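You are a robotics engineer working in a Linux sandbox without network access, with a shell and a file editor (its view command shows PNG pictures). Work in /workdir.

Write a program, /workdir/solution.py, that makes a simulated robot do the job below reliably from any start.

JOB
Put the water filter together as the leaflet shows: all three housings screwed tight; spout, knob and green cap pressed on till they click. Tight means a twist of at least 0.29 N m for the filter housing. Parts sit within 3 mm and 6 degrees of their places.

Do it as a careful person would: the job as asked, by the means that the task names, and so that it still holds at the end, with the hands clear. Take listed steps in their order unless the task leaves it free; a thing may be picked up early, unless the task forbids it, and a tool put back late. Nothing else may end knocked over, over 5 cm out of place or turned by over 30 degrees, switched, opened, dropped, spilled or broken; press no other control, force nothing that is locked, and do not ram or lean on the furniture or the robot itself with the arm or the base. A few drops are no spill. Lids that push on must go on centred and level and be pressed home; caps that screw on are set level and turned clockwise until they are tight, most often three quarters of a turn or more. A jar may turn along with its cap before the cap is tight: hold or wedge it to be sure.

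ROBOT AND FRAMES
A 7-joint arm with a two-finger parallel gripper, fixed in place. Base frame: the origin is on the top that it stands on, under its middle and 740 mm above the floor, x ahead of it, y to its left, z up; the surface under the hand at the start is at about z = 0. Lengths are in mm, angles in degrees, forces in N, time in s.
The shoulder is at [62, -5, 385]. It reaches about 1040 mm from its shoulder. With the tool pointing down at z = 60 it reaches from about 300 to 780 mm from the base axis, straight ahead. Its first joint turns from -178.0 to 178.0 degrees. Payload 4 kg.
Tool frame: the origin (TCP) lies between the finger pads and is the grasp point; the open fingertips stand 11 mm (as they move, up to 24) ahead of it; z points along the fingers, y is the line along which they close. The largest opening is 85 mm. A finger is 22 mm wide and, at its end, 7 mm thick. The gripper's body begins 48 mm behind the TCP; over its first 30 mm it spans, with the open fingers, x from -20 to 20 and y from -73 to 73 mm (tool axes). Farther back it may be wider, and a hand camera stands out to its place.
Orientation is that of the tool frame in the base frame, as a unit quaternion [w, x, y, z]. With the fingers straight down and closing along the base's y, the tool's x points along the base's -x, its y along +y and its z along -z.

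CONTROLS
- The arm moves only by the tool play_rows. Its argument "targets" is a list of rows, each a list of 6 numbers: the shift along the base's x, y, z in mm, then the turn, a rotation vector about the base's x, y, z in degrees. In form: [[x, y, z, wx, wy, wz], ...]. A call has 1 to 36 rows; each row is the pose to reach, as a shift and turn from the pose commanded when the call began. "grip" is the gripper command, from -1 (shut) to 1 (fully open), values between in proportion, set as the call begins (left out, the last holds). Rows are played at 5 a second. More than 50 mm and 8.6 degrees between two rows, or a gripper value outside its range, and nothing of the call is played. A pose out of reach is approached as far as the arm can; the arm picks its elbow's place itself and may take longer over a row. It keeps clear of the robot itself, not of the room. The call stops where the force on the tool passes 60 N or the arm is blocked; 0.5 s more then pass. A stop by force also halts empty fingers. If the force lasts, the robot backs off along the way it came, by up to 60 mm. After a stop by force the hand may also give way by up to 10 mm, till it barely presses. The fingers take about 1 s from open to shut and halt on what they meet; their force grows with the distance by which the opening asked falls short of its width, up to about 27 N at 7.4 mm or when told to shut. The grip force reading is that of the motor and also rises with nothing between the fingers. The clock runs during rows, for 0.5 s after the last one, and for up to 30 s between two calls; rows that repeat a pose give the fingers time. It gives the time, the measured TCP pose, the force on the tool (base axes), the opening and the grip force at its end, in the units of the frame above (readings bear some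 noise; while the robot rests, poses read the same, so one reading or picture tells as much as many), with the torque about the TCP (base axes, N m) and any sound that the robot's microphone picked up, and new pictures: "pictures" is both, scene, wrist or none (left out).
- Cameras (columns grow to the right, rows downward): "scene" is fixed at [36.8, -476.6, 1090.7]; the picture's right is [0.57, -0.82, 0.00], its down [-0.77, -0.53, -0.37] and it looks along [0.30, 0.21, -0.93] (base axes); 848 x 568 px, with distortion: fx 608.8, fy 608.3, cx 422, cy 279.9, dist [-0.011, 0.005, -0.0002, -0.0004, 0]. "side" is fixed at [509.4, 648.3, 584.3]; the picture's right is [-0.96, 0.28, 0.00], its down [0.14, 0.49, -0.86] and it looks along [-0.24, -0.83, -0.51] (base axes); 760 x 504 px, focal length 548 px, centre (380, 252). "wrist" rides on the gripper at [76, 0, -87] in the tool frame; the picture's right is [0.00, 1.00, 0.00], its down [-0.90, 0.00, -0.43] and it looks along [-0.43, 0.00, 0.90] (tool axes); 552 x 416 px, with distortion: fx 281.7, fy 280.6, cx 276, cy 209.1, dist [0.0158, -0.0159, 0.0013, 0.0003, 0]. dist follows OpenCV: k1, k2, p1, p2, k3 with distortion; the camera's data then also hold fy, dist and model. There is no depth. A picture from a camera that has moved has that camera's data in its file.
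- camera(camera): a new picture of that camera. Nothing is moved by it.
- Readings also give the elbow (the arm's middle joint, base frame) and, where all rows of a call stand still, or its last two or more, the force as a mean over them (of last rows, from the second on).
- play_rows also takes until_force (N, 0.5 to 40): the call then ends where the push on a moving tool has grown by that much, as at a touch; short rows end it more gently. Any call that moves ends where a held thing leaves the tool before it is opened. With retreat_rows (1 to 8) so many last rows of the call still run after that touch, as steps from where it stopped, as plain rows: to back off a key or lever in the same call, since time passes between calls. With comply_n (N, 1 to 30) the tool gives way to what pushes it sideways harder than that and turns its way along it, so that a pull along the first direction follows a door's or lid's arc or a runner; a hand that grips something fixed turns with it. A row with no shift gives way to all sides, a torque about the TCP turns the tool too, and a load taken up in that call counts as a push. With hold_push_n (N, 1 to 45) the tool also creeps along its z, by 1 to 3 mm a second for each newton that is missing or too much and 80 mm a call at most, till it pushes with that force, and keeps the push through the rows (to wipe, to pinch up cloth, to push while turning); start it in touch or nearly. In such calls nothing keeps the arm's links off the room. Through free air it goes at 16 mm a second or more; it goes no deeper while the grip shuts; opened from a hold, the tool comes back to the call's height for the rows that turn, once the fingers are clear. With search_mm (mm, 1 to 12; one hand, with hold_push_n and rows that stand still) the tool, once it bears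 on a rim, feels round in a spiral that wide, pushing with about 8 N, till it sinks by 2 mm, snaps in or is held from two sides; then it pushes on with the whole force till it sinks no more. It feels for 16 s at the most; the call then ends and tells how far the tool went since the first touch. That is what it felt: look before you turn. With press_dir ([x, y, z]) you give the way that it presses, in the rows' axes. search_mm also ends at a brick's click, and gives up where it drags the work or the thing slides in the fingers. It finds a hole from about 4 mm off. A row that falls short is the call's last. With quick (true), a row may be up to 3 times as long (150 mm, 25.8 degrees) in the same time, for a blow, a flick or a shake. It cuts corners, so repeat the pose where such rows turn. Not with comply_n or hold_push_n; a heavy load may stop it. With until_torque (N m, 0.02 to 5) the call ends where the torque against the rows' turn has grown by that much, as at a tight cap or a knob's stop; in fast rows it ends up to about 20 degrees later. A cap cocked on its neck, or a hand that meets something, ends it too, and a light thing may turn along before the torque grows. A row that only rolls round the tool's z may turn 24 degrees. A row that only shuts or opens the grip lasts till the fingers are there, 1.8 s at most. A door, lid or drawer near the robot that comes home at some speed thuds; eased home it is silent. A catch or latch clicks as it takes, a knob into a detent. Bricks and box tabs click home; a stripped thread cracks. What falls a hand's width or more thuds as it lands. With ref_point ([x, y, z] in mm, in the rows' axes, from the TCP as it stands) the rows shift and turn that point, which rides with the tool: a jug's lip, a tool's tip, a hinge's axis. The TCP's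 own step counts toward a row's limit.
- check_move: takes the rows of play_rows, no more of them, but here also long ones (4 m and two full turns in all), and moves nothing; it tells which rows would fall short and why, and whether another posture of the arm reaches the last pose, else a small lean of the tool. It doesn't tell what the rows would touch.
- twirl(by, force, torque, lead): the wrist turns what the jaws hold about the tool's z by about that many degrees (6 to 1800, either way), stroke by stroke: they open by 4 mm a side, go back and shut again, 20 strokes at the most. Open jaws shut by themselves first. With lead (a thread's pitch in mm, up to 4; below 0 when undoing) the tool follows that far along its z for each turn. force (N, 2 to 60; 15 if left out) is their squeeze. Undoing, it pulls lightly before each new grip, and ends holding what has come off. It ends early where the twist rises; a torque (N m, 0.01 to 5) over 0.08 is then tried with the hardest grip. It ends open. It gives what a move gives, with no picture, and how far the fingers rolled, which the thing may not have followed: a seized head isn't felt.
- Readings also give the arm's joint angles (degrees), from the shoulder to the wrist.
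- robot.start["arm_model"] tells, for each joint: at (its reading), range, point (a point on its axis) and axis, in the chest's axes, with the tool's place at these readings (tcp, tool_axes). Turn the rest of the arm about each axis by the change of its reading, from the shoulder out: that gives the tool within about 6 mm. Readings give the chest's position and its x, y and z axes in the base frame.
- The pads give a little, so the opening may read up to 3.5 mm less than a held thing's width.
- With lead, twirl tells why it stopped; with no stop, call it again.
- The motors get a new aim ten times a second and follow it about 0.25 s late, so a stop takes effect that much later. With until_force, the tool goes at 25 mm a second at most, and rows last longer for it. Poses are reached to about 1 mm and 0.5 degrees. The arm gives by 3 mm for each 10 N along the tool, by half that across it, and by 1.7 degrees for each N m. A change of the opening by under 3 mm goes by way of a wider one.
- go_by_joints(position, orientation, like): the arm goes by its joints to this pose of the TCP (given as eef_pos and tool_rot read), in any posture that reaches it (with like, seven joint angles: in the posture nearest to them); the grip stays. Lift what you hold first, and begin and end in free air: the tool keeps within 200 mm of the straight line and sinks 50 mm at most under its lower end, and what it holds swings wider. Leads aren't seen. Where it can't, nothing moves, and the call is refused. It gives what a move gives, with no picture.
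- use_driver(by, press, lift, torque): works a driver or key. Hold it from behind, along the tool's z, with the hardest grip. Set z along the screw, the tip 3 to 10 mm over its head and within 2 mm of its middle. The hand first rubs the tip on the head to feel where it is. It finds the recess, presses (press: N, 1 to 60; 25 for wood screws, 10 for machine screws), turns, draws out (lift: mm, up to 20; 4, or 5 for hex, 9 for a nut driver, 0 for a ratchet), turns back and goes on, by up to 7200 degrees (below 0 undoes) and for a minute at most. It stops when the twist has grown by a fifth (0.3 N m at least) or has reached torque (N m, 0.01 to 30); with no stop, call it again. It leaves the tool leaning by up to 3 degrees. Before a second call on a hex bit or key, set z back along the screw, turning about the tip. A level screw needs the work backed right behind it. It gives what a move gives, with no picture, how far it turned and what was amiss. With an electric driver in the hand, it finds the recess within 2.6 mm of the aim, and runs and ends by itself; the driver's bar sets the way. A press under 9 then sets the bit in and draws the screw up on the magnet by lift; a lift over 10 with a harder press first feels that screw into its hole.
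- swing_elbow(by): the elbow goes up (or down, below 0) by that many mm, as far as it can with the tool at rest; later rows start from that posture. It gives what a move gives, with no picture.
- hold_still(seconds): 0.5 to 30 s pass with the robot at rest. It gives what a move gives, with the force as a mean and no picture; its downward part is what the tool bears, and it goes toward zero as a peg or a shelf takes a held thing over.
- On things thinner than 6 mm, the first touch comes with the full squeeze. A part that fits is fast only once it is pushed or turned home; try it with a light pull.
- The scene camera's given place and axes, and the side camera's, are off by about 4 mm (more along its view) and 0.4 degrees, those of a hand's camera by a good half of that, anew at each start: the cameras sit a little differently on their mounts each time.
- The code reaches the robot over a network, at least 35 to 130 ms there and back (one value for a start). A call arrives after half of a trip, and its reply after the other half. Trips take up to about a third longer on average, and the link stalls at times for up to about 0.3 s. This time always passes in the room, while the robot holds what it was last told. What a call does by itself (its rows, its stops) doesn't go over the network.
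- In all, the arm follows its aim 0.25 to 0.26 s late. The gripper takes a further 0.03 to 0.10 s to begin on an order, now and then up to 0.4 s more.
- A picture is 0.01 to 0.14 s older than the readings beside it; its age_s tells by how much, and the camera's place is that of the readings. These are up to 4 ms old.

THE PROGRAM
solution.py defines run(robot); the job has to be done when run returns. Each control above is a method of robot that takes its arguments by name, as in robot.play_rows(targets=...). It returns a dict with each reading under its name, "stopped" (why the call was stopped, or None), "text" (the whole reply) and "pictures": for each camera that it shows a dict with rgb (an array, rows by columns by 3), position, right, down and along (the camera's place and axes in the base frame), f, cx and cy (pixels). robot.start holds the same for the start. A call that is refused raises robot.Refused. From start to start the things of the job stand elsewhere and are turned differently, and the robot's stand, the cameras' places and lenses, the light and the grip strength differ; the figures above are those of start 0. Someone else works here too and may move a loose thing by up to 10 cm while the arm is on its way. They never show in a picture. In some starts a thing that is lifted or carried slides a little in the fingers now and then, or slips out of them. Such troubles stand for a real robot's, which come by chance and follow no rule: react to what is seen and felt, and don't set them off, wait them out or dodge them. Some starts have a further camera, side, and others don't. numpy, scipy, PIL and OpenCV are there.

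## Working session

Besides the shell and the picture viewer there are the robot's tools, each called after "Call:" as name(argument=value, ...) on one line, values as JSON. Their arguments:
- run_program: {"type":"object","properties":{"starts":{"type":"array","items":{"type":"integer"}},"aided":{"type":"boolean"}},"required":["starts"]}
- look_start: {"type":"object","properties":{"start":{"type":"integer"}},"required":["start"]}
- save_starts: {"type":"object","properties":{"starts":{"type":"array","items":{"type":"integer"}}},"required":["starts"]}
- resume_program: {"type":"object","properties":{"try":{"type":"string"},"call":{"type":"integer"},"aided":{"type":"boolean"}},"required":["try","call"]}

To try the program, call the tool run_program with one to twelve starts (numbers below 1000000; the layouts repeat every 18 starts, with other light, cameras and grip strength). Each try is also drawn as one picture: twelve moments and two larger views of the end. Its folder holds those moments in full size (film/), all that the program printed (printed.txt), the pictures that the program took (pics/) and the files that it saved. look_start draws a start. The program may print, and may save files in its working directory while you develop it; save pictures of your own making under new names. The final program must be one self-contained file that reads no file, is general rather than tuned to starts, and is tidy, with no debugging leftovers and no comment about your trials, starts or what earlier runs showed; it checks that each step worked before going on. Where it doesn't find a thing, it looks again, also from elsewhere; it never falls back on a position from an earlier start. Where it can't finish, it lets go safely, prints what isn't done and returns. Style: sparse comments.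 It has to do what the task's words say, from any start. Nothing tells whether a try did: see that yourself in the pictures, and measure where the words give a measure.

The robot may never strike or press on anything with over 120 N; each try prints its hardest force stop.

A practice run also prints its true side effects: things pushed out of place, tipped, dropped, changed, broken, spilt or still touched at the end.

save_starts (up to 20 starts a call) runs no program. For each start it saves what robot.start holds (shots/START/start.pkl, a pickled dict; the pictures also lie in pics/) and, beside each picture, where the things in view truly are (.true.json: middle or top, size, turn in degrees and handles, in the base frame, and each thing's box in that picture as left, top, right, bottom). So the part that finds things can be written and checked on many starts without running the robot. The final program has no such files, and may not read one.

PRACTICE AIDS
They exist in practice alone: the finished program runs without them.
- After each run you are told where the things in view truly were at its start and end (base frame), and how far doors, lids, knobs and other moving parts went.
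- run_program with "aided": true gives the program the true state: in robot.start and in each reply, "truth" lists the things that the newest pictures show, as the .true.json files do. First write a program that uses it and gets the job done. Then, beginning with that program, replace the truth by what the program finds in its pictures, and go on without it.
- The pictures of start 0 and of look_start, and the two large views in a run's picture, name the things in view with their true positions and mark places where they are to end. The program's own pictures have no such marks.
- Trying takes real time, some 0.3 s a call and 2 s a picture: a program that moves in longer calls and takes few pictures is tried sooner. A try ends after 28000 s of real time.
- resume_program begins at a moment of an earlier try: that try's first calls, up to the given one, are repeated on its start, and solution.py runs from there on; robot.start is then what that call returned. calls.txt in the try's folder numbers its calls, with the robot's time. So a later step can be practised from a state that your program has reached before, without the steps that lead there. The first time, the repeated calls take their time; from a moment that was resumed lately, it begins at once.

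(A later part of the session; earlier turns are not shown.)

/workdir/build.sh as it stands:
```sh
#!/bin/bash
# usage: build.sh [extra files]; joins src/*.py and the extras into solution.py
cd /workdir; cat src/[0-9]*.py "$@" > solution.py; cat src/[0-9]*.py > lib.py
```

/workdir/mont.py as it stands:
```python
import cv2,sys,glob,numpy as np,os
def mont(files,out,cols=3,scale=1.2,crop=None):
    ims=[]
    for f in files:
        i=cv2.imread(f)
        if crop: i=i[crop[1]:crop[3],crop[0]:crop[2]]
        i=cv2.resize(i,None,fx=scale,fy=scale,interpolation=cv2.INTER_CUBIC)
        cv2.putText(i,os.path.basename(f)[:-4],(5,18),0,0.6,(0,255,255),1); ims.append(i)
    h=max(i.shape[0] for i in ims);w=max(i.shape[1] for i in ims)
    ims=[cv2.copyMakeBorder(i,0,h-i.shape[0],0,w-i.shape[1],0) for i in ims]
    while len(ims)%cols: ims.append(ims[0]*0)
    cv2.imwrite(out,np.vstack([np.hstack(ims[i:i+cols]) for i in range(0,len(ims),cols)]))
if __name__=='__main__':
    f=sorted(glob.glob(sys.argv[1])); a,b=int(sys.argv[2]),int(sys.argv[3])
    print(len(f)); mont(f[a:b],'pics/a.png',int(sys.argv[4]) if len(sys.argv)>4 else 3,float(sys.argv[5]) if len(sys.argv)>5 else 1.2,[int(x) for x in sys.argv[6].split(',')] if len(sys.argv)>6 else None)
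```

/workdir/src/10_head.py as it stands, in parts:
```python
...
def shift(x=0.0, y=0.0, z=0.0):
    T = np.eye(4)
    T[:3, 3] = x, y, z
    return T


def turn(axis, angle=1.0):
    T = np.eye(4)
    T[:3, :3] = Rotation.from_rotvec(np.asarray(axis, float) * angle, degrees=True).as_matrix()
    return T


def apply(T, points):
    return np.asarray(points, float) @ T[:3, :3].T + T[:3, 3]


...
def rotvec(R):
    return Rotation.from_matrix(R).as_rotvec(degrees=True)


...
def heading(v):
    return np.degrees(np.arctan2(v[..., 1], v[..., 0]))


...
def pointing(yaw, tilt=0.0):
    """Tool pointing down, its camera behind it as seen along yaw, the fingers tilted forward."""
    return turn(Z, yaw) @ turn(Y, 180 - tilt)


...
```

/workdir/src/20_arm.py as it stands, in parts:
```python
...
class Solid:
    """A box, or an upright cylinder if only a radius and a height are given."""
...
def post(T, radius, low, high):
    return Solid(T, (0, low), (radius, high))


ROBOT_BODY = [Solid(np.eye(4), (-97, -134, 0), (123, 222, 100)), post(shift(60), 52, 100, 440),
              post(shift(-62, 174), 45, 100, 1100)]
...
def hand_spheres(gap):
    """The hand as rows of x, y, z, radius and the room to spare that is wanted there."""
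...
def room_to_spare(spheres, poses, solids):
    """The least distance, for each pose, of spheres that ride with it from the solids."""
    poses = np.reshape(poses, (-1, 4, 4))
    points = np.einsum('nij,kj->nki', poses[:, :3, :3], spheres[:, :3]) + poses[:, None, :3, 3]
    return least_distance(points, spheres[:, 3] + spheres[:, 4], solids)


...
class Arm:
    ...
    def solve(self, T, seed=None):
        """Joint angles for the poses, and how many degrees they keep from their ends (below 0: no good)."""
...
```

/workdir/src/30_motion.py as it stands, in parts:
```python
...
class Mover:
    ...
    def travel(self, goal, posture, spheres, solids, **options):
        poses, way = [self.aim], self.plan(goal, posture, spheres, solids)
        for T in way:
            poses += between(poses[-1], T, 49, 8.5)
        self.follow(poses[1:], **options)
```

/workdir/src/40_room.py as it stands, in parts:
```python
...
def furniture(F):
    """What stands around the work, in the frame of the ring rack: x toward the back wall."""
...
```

View /workdir/pics/a.png

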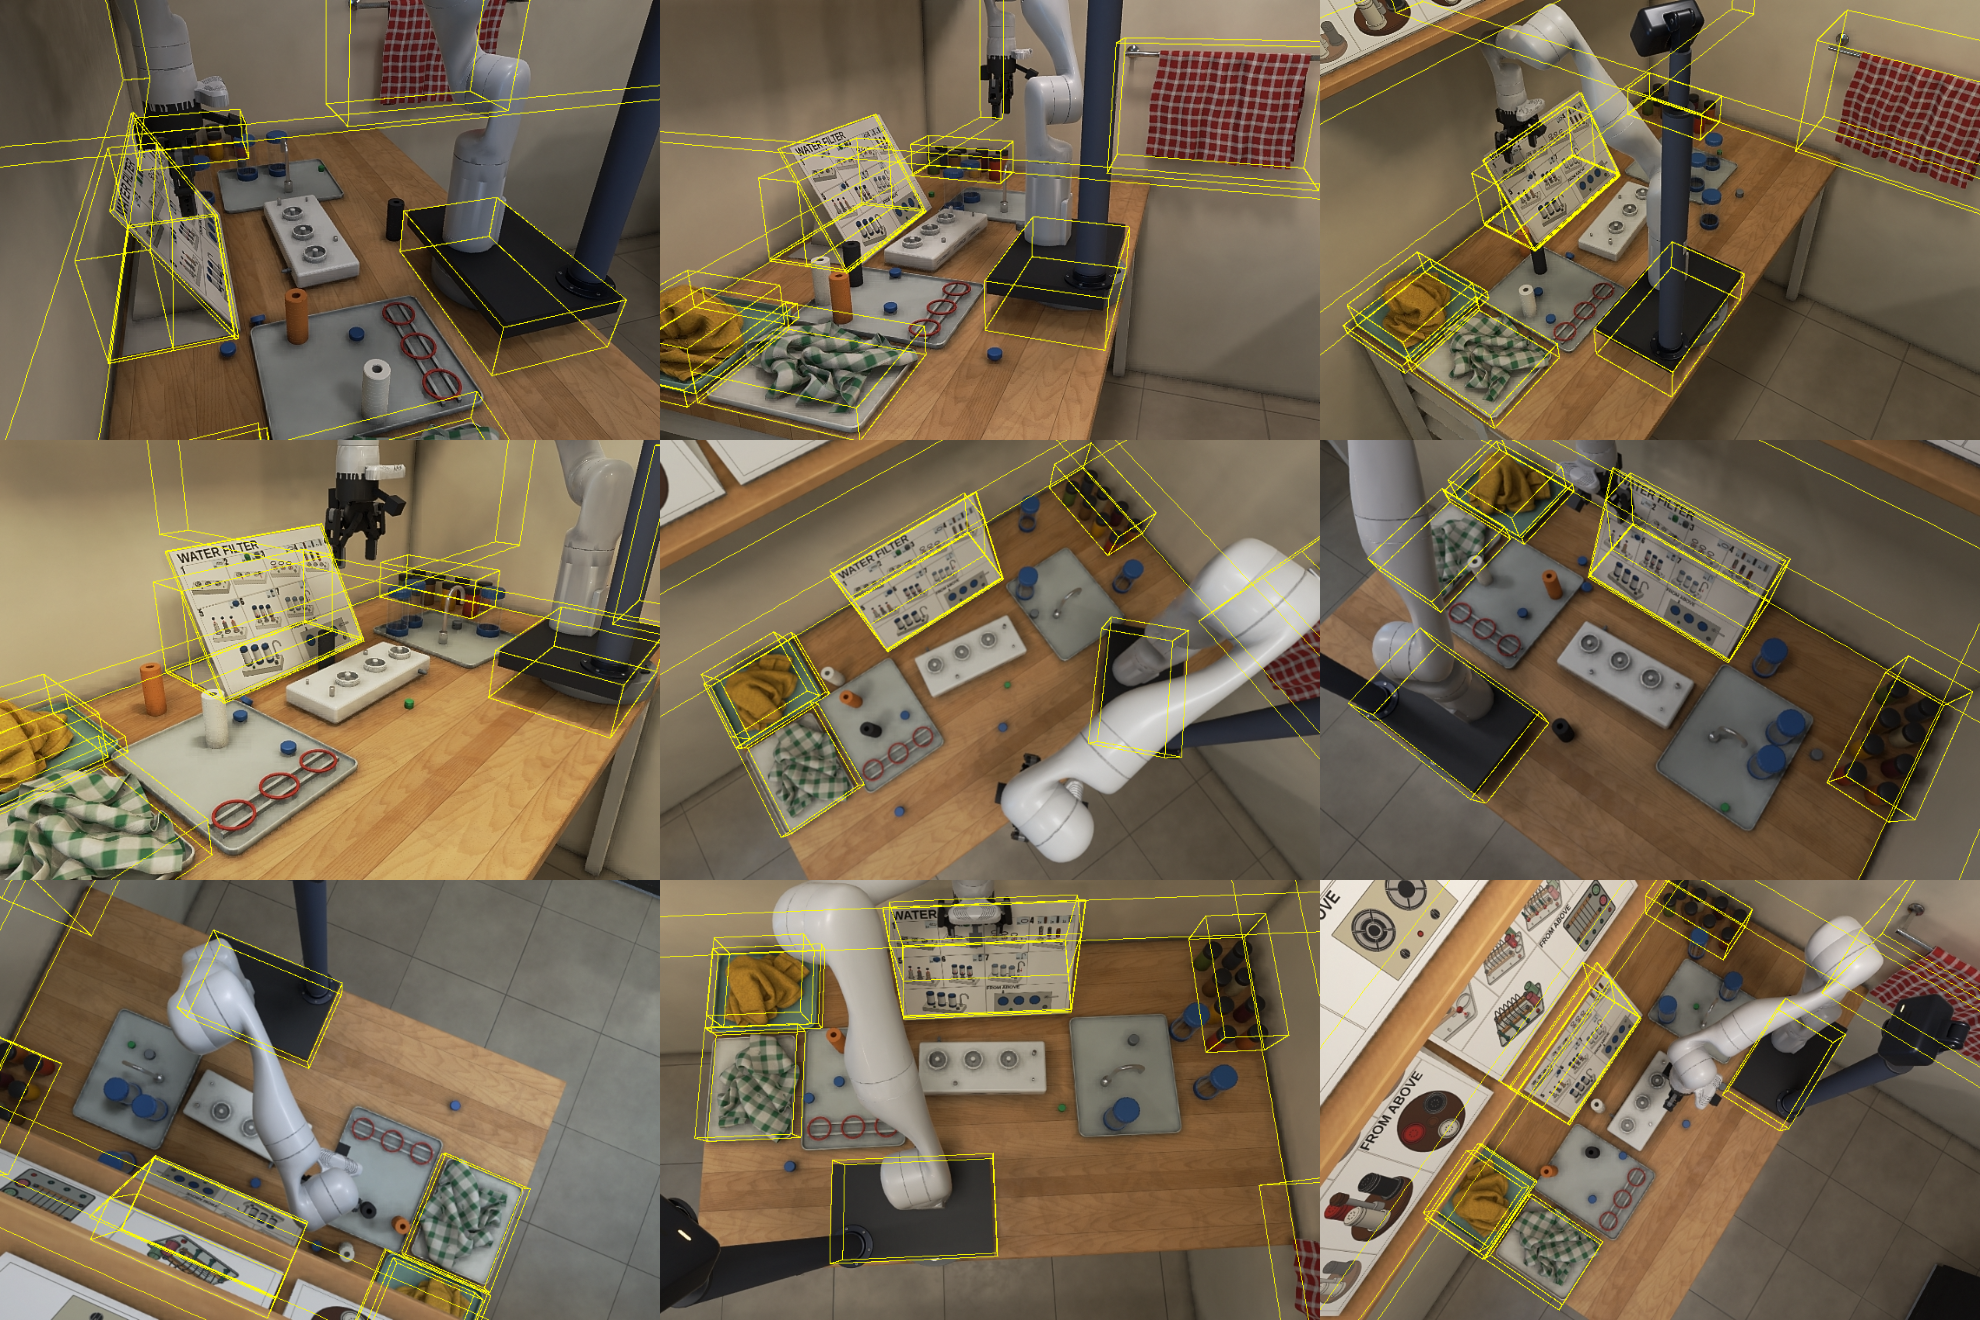

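```bash
cd /workdir; mkdir -p dev; cat > dev/base.py <<'E'

import json
class Dev(Mover):
    def __init__(s, robot):
        super().__init__(robot)
        s.things = robot.start['truth']
        R = [t for t in s.things if t['name'] == 'sealing ring']
        s.F = shift(*np.mean([t['centre'][:2] for t in R], 0)) @ turn(Z, R[0]['yaw'] + 90)
        s.furn = list(furniture(s.F).values())
        s.log = []
    def get(s, name):
        return [t for t in s.things if name in t['name']]
    def T(s, t, z=None):
        return shift(*t['centre'][:2], t['foot_top_z'][0] if z is None else z) @ turn(Z, t['yaw'])
    def solids(s, skip=None):
        out = list(s.furn)
        for t in s.things:
            if t is skip: continue
            h = np.array(t['size']) / 2
            if 'base' in t['name'] or 'spout' in t['name']:
                out.append(Solid(shift(*t['centre']) @ turn(Z, t['yaw']), -h, h))
            else:
                out.append(post(shift(*t['centre']), h[0], -h[2], h[2]))
        return out
    def show(s, tag=''):
        r = s.reply
        extra = {k: v for k, v in r.items() if k not in ('clock','eef_pos','tool_rot','ft_force','torque','finger_gap','grasp_force','joint angles','stopped','text','pictures','elbow','chest position','chest axes','truth') and not k.startswith('joints allow')}
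        print(tag, r['clock'], 'aim', np.round(s.aim[:3, 3], 1), 'err', np.round(s.pose[:3, 3] - s.aim[:3, 3], 1), np.round(rotvec(s.pose[:3,:3] @ s.aim[:3,:3].T), 1), 'F', r['ft_force'], 'T', r['torque'], 'gap', r['finger_gap'], r['grasp_force'], np.round(r['joint angles']), r['stopped'], extra or '')
    def best(s, cands, cost, gap=85, skip=None, need=3):
        cands = np.array(cands); q, spare = s.arm.solve(cands); sol = s.solids(skip)
        room = np.minimum(room_to_spare(hand_spheres(gap), cands, sol + ROBOT_BODY), s.arm.room(q, sol))
        c = np.array(cost, float) + 1e4 * (spare < 0) + 1e4 * (room < need)
        i = c.argmin()
        return (cands[i], q[i]) if c[i] < 1e4 else None
    def view(s, P, yaw, tilt=0, at=(10, 0, 45), tag=''):
        cands = []; cost = []
        for dy in range(-40, 41, 10):
            for back in (0, 20, 40, 80):
                cands.append(shift(*P) @ pointing(yaw + dy, tilt) @ shift(*-np.array(at)) @ shift(z=-back)); cost.append(abs(dy) + back)
        b = s.best(cands, cost, need=8)
        if b is None: print('no view', tag, P, yaw, tilt); return
        s.travel(*b, hand_spheres(85), s.solids(), pictures='wrist'); s.show(tag); print('   planned', np.round(b[1]))
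        s.log.append(dict(tag=tag, pose=s.pose.tolist()))
        json.dump(s.log, open('log.json', 'w'))
E
cat > dev/e1.py <<'E'
def run(robot):
    m = Dev(robot)
    B = m.T(m.get('base')[0], 40); by = m.get('base')[0]['yaw']
    for x in (115, 0, -90):
        for yaw in (45, 110, 180, 250, 315):
            m.view(apply(B, (x, 0, 0)), yaw, 0, (20, 0, 45), 'base')
    for x in (115, -70):
        for yaw in (60, -60):
            m.view(apply(B, (x, 0, 0)), yaw, 35, (0, 0, 45), 'base')
    for name in ('knob', 'vent', 'stopper', 'ring', 'sediment', 'carbon', 'mineral', 'housing', 'spout'):
        t = min(m.get(name), key=lambda t: abs(np.hypot(t['centre'][0] - 60, t['centre'][1]) - 450))
        P = np.array(t['centre'], float); az = heading(P - (60, 0, 0))
        top = t['foot_top_z'][1]
        m.view([*P[:2], top], az + 50, 0, (10, 0, 30), name)
        m.view([*P[:2], top], az - 90, 0, (10, 0, 30), name)
        m.view(P, az + 90, 30, (0, 0, 30 + t['size'][2] * .7), name)
E
./build.sh dev/base.py dev/e1.py
```

```text
(no output)
```

Call:
run_program(starts=[5], aided=true)

```text
start 5: the program ran to its end; ended at 274 s after 73 calls; force stops 0; side effects: none; picture: runs/005_start5/film.png
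truly, at the start (base frame, mm): water filter base middle [360.0, 31.0, 29.0], turned -91.0 degrees; sealing ring middle [219.0, 476.0, 14.0], turned -90.0 degrees; sediment cartridge middle [234.0, 220.0, 46.0], turned 160.0 degrees; cartridge stopper middle [359.0, 400.0, 12.0], turned 12.0 degrees; sealing ring middle [219.0, 395.0, 14.0], turned -90.0 degrees; carbon cartridge middle [318.0, 332.0, 50.0], turned -157.0 degrees; cartridge stopper middle [518.0, 368.0, 8.0], turned 155.0 degrees; sealing ring middle [219.0, 314.0, 14.0], turned -90.0 degrees; mineral cartridge middle [443.0, 227.0, 46.0], turned 142.0 degrees; cartridge stopper middle [151.0, 453.0, 8.0], turned -51.0 degrees; filter housing middle [407.0, -216.0, 64.0], turned -4.0 degrees; filter housing middle [412.0, -336.0, 64.0], turned -75.0 degrees; filter housing middle [575.0, -232.0, 60.0], turned -163.0 degrees; filter spout middle [305.0, -255.0, 74.0], turned -90.0 degrees; flow knob middle [256.0, -474.0, 10.0], turned 119.0 degrees; vent cap middle [97.0, -307.0, 7.0], turned -155.0 degrees
truly, at the end (base frame, mm): water filter base middle [360.0, 31.0, 29.0], turned -91.0 degrees; sealing ring middle [219.0, 476.0, 14.0], turned -90.0 degrees; sediment cartridge middle [234.0, 220.0, 46.0], turned 160.0 degrees; cartridge stopper middle [359.0, 400.0, 12.0], turned 12.0 degrees; sealing ring middle [219.0, 395.0, 14.0], turned -90.0 degrees; carbon cartridge middle [318.0, 332.0, 50.0], turned -157.0 degrees; cartridge stopper middle [518.0, 368.0, 8.0], turned 155.0 degrees; sealing ring middle [219.0, 314.0, 14.0], turned -90.0 degrees; mineral cartridge middle [443.0, 227.0, 46.0], turned 142.0 degrees; cartridge stopper middle [151.0, 453.0, 8.0], turned -51.0 degrees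; filter housing middle [407.0, -216.0, 64.0], turned -4.0 degrees; filter housing middle [412.0, -336.0, 64.0], turned -75.0 degrees; filter housing middle [575.0, -232.0, 60.0], turned -163.0 degrees; filter spout middle [305.0, -255.0, 74.0], turned -90.0 degrees; flow knob middle [256.0, -474.0, 10.0], turned 119.0 degrees; vent cap middle [97.0, -307.0, 7.0], turned -155.0 degrees
10.    0.   30. -131.]
carbon 212.8 aim [325.9 325.9 126. ] err [-0.3 -0.7  0. ] [ 0.1 -0.1 -0.2] F [0.2, 0.0, 1.0] T [0.02, 0.0, -0.02] gap 85.1 0.0 [ 21.  50. -45. 110.  52.  43.  44.] None 
   planned [ 51.  39.  -0. 111.   0.  29.  92.]
carbon 220.6 aim [362.9 317.5 131.8] err [-1.1 -0.5  0.8] [-0.1  0.1  0. ] F [0.6, 0.4, -0.1] T [0.0, 0.01, -0.02] gap 85.1 0.1 [ 19.  54. -20.  90.  -8.  58. -46.] None 
   planned [ 24.  52. -11.  90. -16.  59. -39.]
mineral 223.9 aim [444.6 236.9 122. ] err [-0.6  0.6  0.3] [-0.1  0.2 -0.1] F [-0.4, -0.1, -0.2] T [0.01, 0.04, 0.01] gap 85.1 0.1 [  42.   43.   16.  106.  -20.   35. -113.] None 
   planned [  31.   42.   -0.  105.    0.   33. -131.]
mineral 231.3 aim [448.1 218.4 122. ] err [-0.2  0.2 -0.1] [-0.1  0.1 -0.2] F [0.0, 0.4, 0.4] T [0.0, 0.0, 0.01] gap 85.1 0.0 [  3.  50. -41. 105.  48.  44.  50.] None 
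   planned [ 29.  42.  -0. 107.   0.  32.  91.]
mineral 238.6 aim [443.5 179.8 127.8] err [ 0.5  1.1 -1. ] [-0.2  0.  -0.1] F [0.1, -0.1, 0.9] T [0.04, -0.03, 0.01] gap 85.1 0.0 [-13.  46. -24. 118. -39.  21. -56.] None 
   planned [-20.  49. -34. 118. -17.  18. -77.]
housing 243.0 aim [ 421.9 -334.9  153. ] err [-1.9 -1.1 -0.6] [-0.1  0.1 -0.1] F [0.6, -1.2, 0.2] T [0.0, 0.03, -0.02] gap 85.1 0.1 [ -26.   44.   28.   97.  -27.   46. -108.] None 
   planned [ -43.   42.   -0.   96.    0.   42. -131.]
housing 250.3 aim [ 405.1 -343.2  153. ] err [-1.2 -0.4 -1.5] [-0.   0.1 -0.2] F [-0.2, 0.5, -0.4] T [-0.03, -0.01, -0.03] gap 85.1 0.1 [-58.  44. -21.  97.  22.  44.  73.] None 
   planned [-45.  42.  -0.  97.   0.  41.  91.]
housing 256.6 aim [ 372.9 -377.   162.1] err [-0.5  0.5  0.6] [-0.   0.4  0.1] F [1.2, -0.3, -0.8] T [0.0, -0.03, -0.02] gap 85.1 0.0 [-61.  49.  10.  88. -39.  64. -41.] None 
   planned [-76.  50. -15.  88. -20.  56. -55.]
spout 259.8 aim [ 315.  -254.3  176. ] err [-0.2  1.4 -0.2] [-0.2 -0.   0. ] F [-0.4, 1.2, 1.0] T [-0.02, 0.06, -0.03] gap 85.1 0.1 [ -24.   30.   28.  122.  -24.   33. -107.] None 
   planned [ -45.   28.   -0.  121.    0.   31. -131.]
spout 267.1 aim [ 297.8 -261.9  176. ] err [-0.3  0.4  0.8] [0.2 0.2 0. ] F [0.1, 0.1, -0.1] T [0.02, -0.02, 0.04] gap 85.1 0.1 [-63.  30. -21. 122.  19.  32.  73.] None 
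   planned [-48.  28.  -0. 122.   0.  30.  92.]
spout 273.6 aim [ 258.6 -299.6  185.5] err [ 1.2 -0.4 -0.7] [ 0.3  0.2 -0.1] F [-0.5, 0.0, 0.1] T [-0.03, 0.0, 0.01] gap 85.1 0.0 [-71.  37.  10. 112. -38.  56. -28.] None 
   planned [-88.  38. -14. 111. -23.  49. -43.]
```

```bash
cd /workdir; cut -c1-250 runs/005_start5/printed.txt | head -44; ls runs/005_start5; python3 mont.py 'runs/005_start5/pics/*wrist.png' 1 20 4 0.9
```

```text
base 2.8 aim [372.1 -69.8  85. ] err [-0.3  0.5 -0.3] [-0.1 -0.   0. ] F [0.2, -0.4, 0.0] T [-0.02, 0.0, -0.01] gap 85.1 0.1 [ -7.  40.   8. 131. -32.  10. -90.] None 
   planned [ -13.   40.   -0.  131.    0.    9. -122.]
base 5.9 aim [351.2 -65.2  85. ] err [-0.7  0.9 -1. ] [ 0.1 -0.2 -0. ] F [-0.5, -1.9, 0.1] T [0.04, 0.01, 0.01] gap 85.1 0.0 [-13.  40.   0. 135.  -5.   4. -52.] None 
   planned [-13.  40.  -0. 135.   0.   5. -57.]
base 9.1 aim [338. -84.  85.] err [-1.  -0.6  0.8] [-0.1 -0.  -0.1] F [0.7, 0.4, -0.4] T [-0.01, 0.01, 0.0] gap 85.1 0.0 [-20.  40.  -4. 136.  35.   5. -18.] None 
   planned [-17.  40.  -0. 136.   0.   4.  17.]
base 12.9 aim [ 351.2 -102.8   85. ] err [ 0.8 -0.2  0. ] [ 0.1 -0.1 -0.1] F [-0.4, -0.2, -0.9] T [0.01, -0.01, -0.02] gap 85.1 0.0 [-35.  43. -21. 132.  64.  15.  26.] None 
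   planned [-20.  40.  -0. 133.   0.   7.  90.]
base 16.8 aim [372.1 -98.1  85. ] err [-0.4  0.1  0.5] [ 0.1  0.2 -0.1] F [0.1, 0.2, -0.1] T [0.02, -0.04, 0.03] gap 85.1 0.1 [-48.  50. -43. 128.  74.  33.  81.] None 
   planned [-18.  41.  -0. 130.   0.  10. 153.]
base 26.2 aim [374.1  45.1  85. ] err [-0.7  0.6 -1.5] [-0.   0.1 -0.1] F [1.4, 0.3, 1.0] T [-0.01, -0.01, 0.01] gap 85.1 0.1 [  10.   41.    3.  132.  -12.    8. -132.] None 
   planned [   8.   40.   -0.  131.    0.    8. -143.]
base 29.4 aim [353.2  49.8  85. ] err [0.  0.5 1.7] [-0.1  0.1 -0. ] F [-0.5, 0.1, -0.5] T [0.02, -0.01, -0.01] gap 85.1 0.0 [  8.  40.  -3. 135.  20.   6. -99.] None 
   planned [  9.  40.  -0. 135.   0.   5. -79.]
base 33.0 aim [340.  31.  85.] err [-0.5 -0.3  0.5] [-0.1 -0.   0. ] F [0.1, -0.3, 0.7] T [0.05, -0.01, -0.01] gap 85.1 0.1 [  2.  40.  -6. 138.  56.   4. -63.] None 
   planned [  6.  40.  -0. 138.   0.   2.  -6.]
base 37.4 aim [353.2  12.2  85. ] err [-0.6 -0.5 -0.3] [0.1 0.2 0. ] F [-0.2, -0.2, -0.6] T [0.0, -0.02, -0.04] gap 85.1 0.1 [-19.  44. -28. 135.  77.  20.  -9.] None 
   planned [  2.  40.  -0. 136.   0.   4.  68.]
base 41.7 aim [374.1  16.9  85. ] err [-0.   0.7  0.3] [-0.1  0.  -0. ] F [0.0, 1.1, -0.7] T [-0.02, 0.02, -0.02] gap 85.1 0.2 [-30.  52. -47. 131.  79.  36.  54.] None 
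   planned [  3.  40.  -0. 132.   0.   8. 132.]
base 50.6 aim [373.  137.4  85. ] err [0.1 0.1 0.3] [ 0.2 -0.2 -0.3] F [-0.2, 0.2, 0.7] T [-0.03, 0.02, 0.0] gap 85.1 0.0 [  24.   41.    0.  127.   -1.   12. -148.] None 
   planned [  23.   41.   -0.  127.    0.   12. -149.]
base 53.2 aim [354.7 139.8  85. ] err [ 0.2 -0.3 -0.2] [0.1 0.1 0.1] F [0.0, -0.2, -0.1] T [0.0, 0.01, 0.03] gap 85.1 0.1 [  20.   41.   -6.  130.   22.   11. -116.] None 
   planned [ 25.  41.  -0. 130.   0.  10. -95.]
base 56.8 aim [341.6 121.   85. ] err [-1.1 -0.7  0. ] [ 0.   0.1 -0.1] F [0.3, 0.0, -0.1] T [0.0, 0.01, 0.04] gap 85.1 0.1 [ 12.  42. -16. 133.  58.  12. -80.] None 
   planned [ 23.  40.  -0. 133.   0.   7. -23.]
base 60.9 aim [354.7 102.2  85. ] err [0.4 2.4 0.4] [-0.  -0.2  0. ] F [0.0, 0.5, -0.2] T [0.05, 0.0, 0.01] gap 85.1 0.0 [ -7.  48. -37. 131.  75.  27. -23.] None 
   planned [ 19.  40.  -0. 132.   0.   7.  51.]
base 65.3 aim [375.7 106.8  85. ] err [ 0.6  0.6 -0.1] [-0.1  0.   0.1] F [0.0, 0.3, 0.3] T [0.0, 0.02, 0.0] gap 85.1 0.0 [-17.  57. -53. 127.  78.  43.  42.] None 
   planned [ 18.  41.  -0. 129.   0.  11. 116.]
base 74.7 aim [ 334.  -112.5   93.2] err [-0.3 -0.6 -0. ] [-0.1 -0.1 -0. ] F [1.0, -0.7, 0.4] T [-0.01, 0.01, -0.03] gap 85.1 0.0 [-84.  58. -37. 134. -20.   7. -50.] None 
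   planned [-85.  58. -38. 134. -14.   7. -57.]
base 83.7 aim [351.5 -47.3  93.2] err [-0.8  0.3  0.2] [-0.1 -0.1 -0.2] F [0.1, 0.0, -0.7] T [0.01, -0.02, 0.0] gap 85.1 0.1 [ -0.  57. -36. 135.  86.  64. -14.] None 
   planned [ 55.  56.  40. 137.  14.   5.  59.]
base 91.8 aim [348.5  66.   93.2] err [-0.5 -0.3 -0.6] [ 0.2 -0.1  0. ] F [0.3, 0.8, -0.2] T [0.0, 0.01, 0.0] gap 85.1 0.1 [-53.  61. -39. 142.   9. -10. -89.] None 
   planned [-52.  60. -39. 142.   9. -10. -90.]
base 100.3 aim [342.6 133.3  93.2] err [-0.9  1.6  0.8] [-0.1  0.1  0.2] F [0.3, 0.7, -0.1] T [0.04, 0.03, -0.01] gap 85.1 0.0 [ 23.  63. -48. 124.  78.  76. -10.] None 
   planned [ 77.  53.  30. 127.  22.  22.  44.]
knob 113.8 aim [ 265.5 -477.    50. ] err [-0.9  1.1  0.3] [ 0.   0.2 -0.2] F [-0.1, -0.6, -1.1] T [0.02, 0.02, 0.01] gap 85.1 0.2 [ -70.   56.   -6.   91.    9.   34. -138.] None 
   planned [ -67.   56.   -0.   91.    0.   33. -131.]
knob 121.1 aim [ 246.8 -477.8   50. ] err [ 0.6  0.5 -0.1] [-0.1  0.1  0.1] F [-0.1, 0.6, 0.1] T [0.0, 0.02, 0.0] gap 85.1 0.0 [-97.  69. -51.  92.  65.  54.  44.] None 
   planned [-69.  55.  -0.  93.   0.  32.  91.]
knob 128.2 aim [ 234.  -474.9   48.1] err [0.5 1.1 0.4] [-0.  -0.  -0.1] F [0.4, -0.7, 1.0] T [-0.01, -0.02, 0.0] gap 85.1 0.0 [-106.   64.  -30.   98.   -9.   24.  -78.] None 
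   planned [-106.   63.  -29.   98.  -11.   25.  -76.]
calls.txt
film
film.png
log.json
pics
printed.txt
solution.py
47
```

View /workdir/pics/a.png

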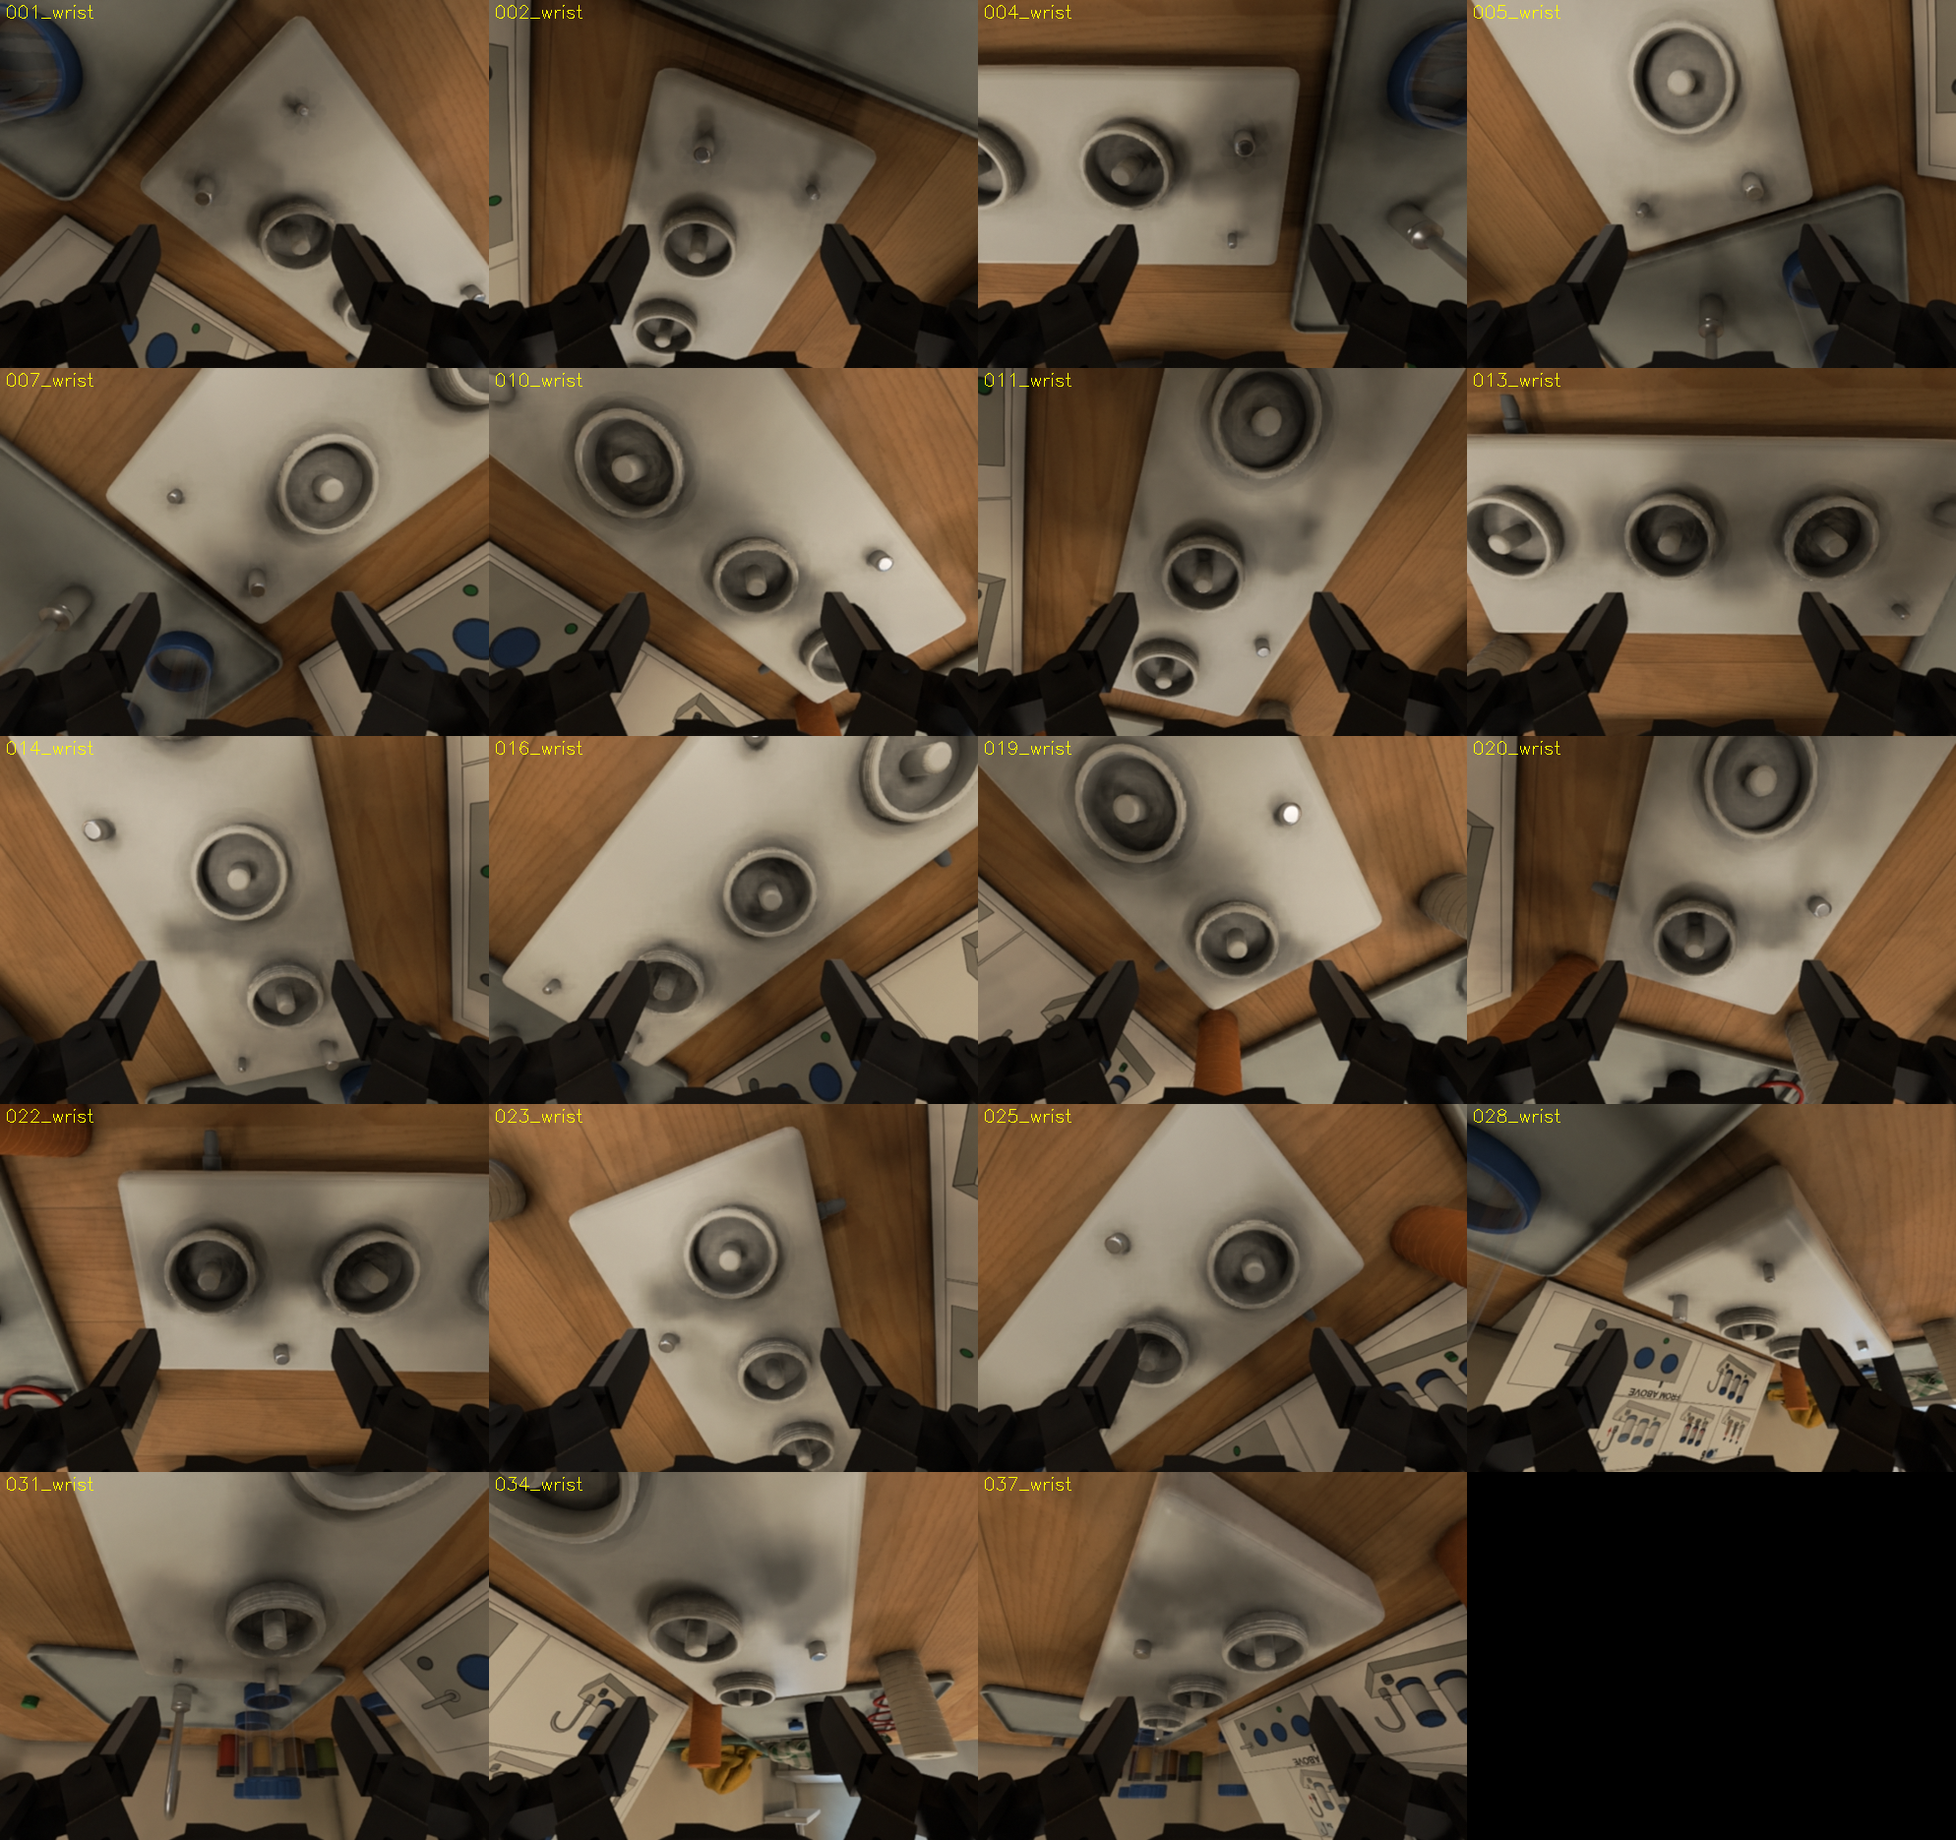

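```bash
cd /workdir; python3 mont.py 'runs/005_start5/pics/*wrist.png' 20 32 3 3.0 166,150,386,310; cp pics/a.png pics/b.png;  python3 mont.py 'runs/005_start5/pics/*wrist.png' 32 47 3 1.15 0,60,552,380
```

```text
47
47
```

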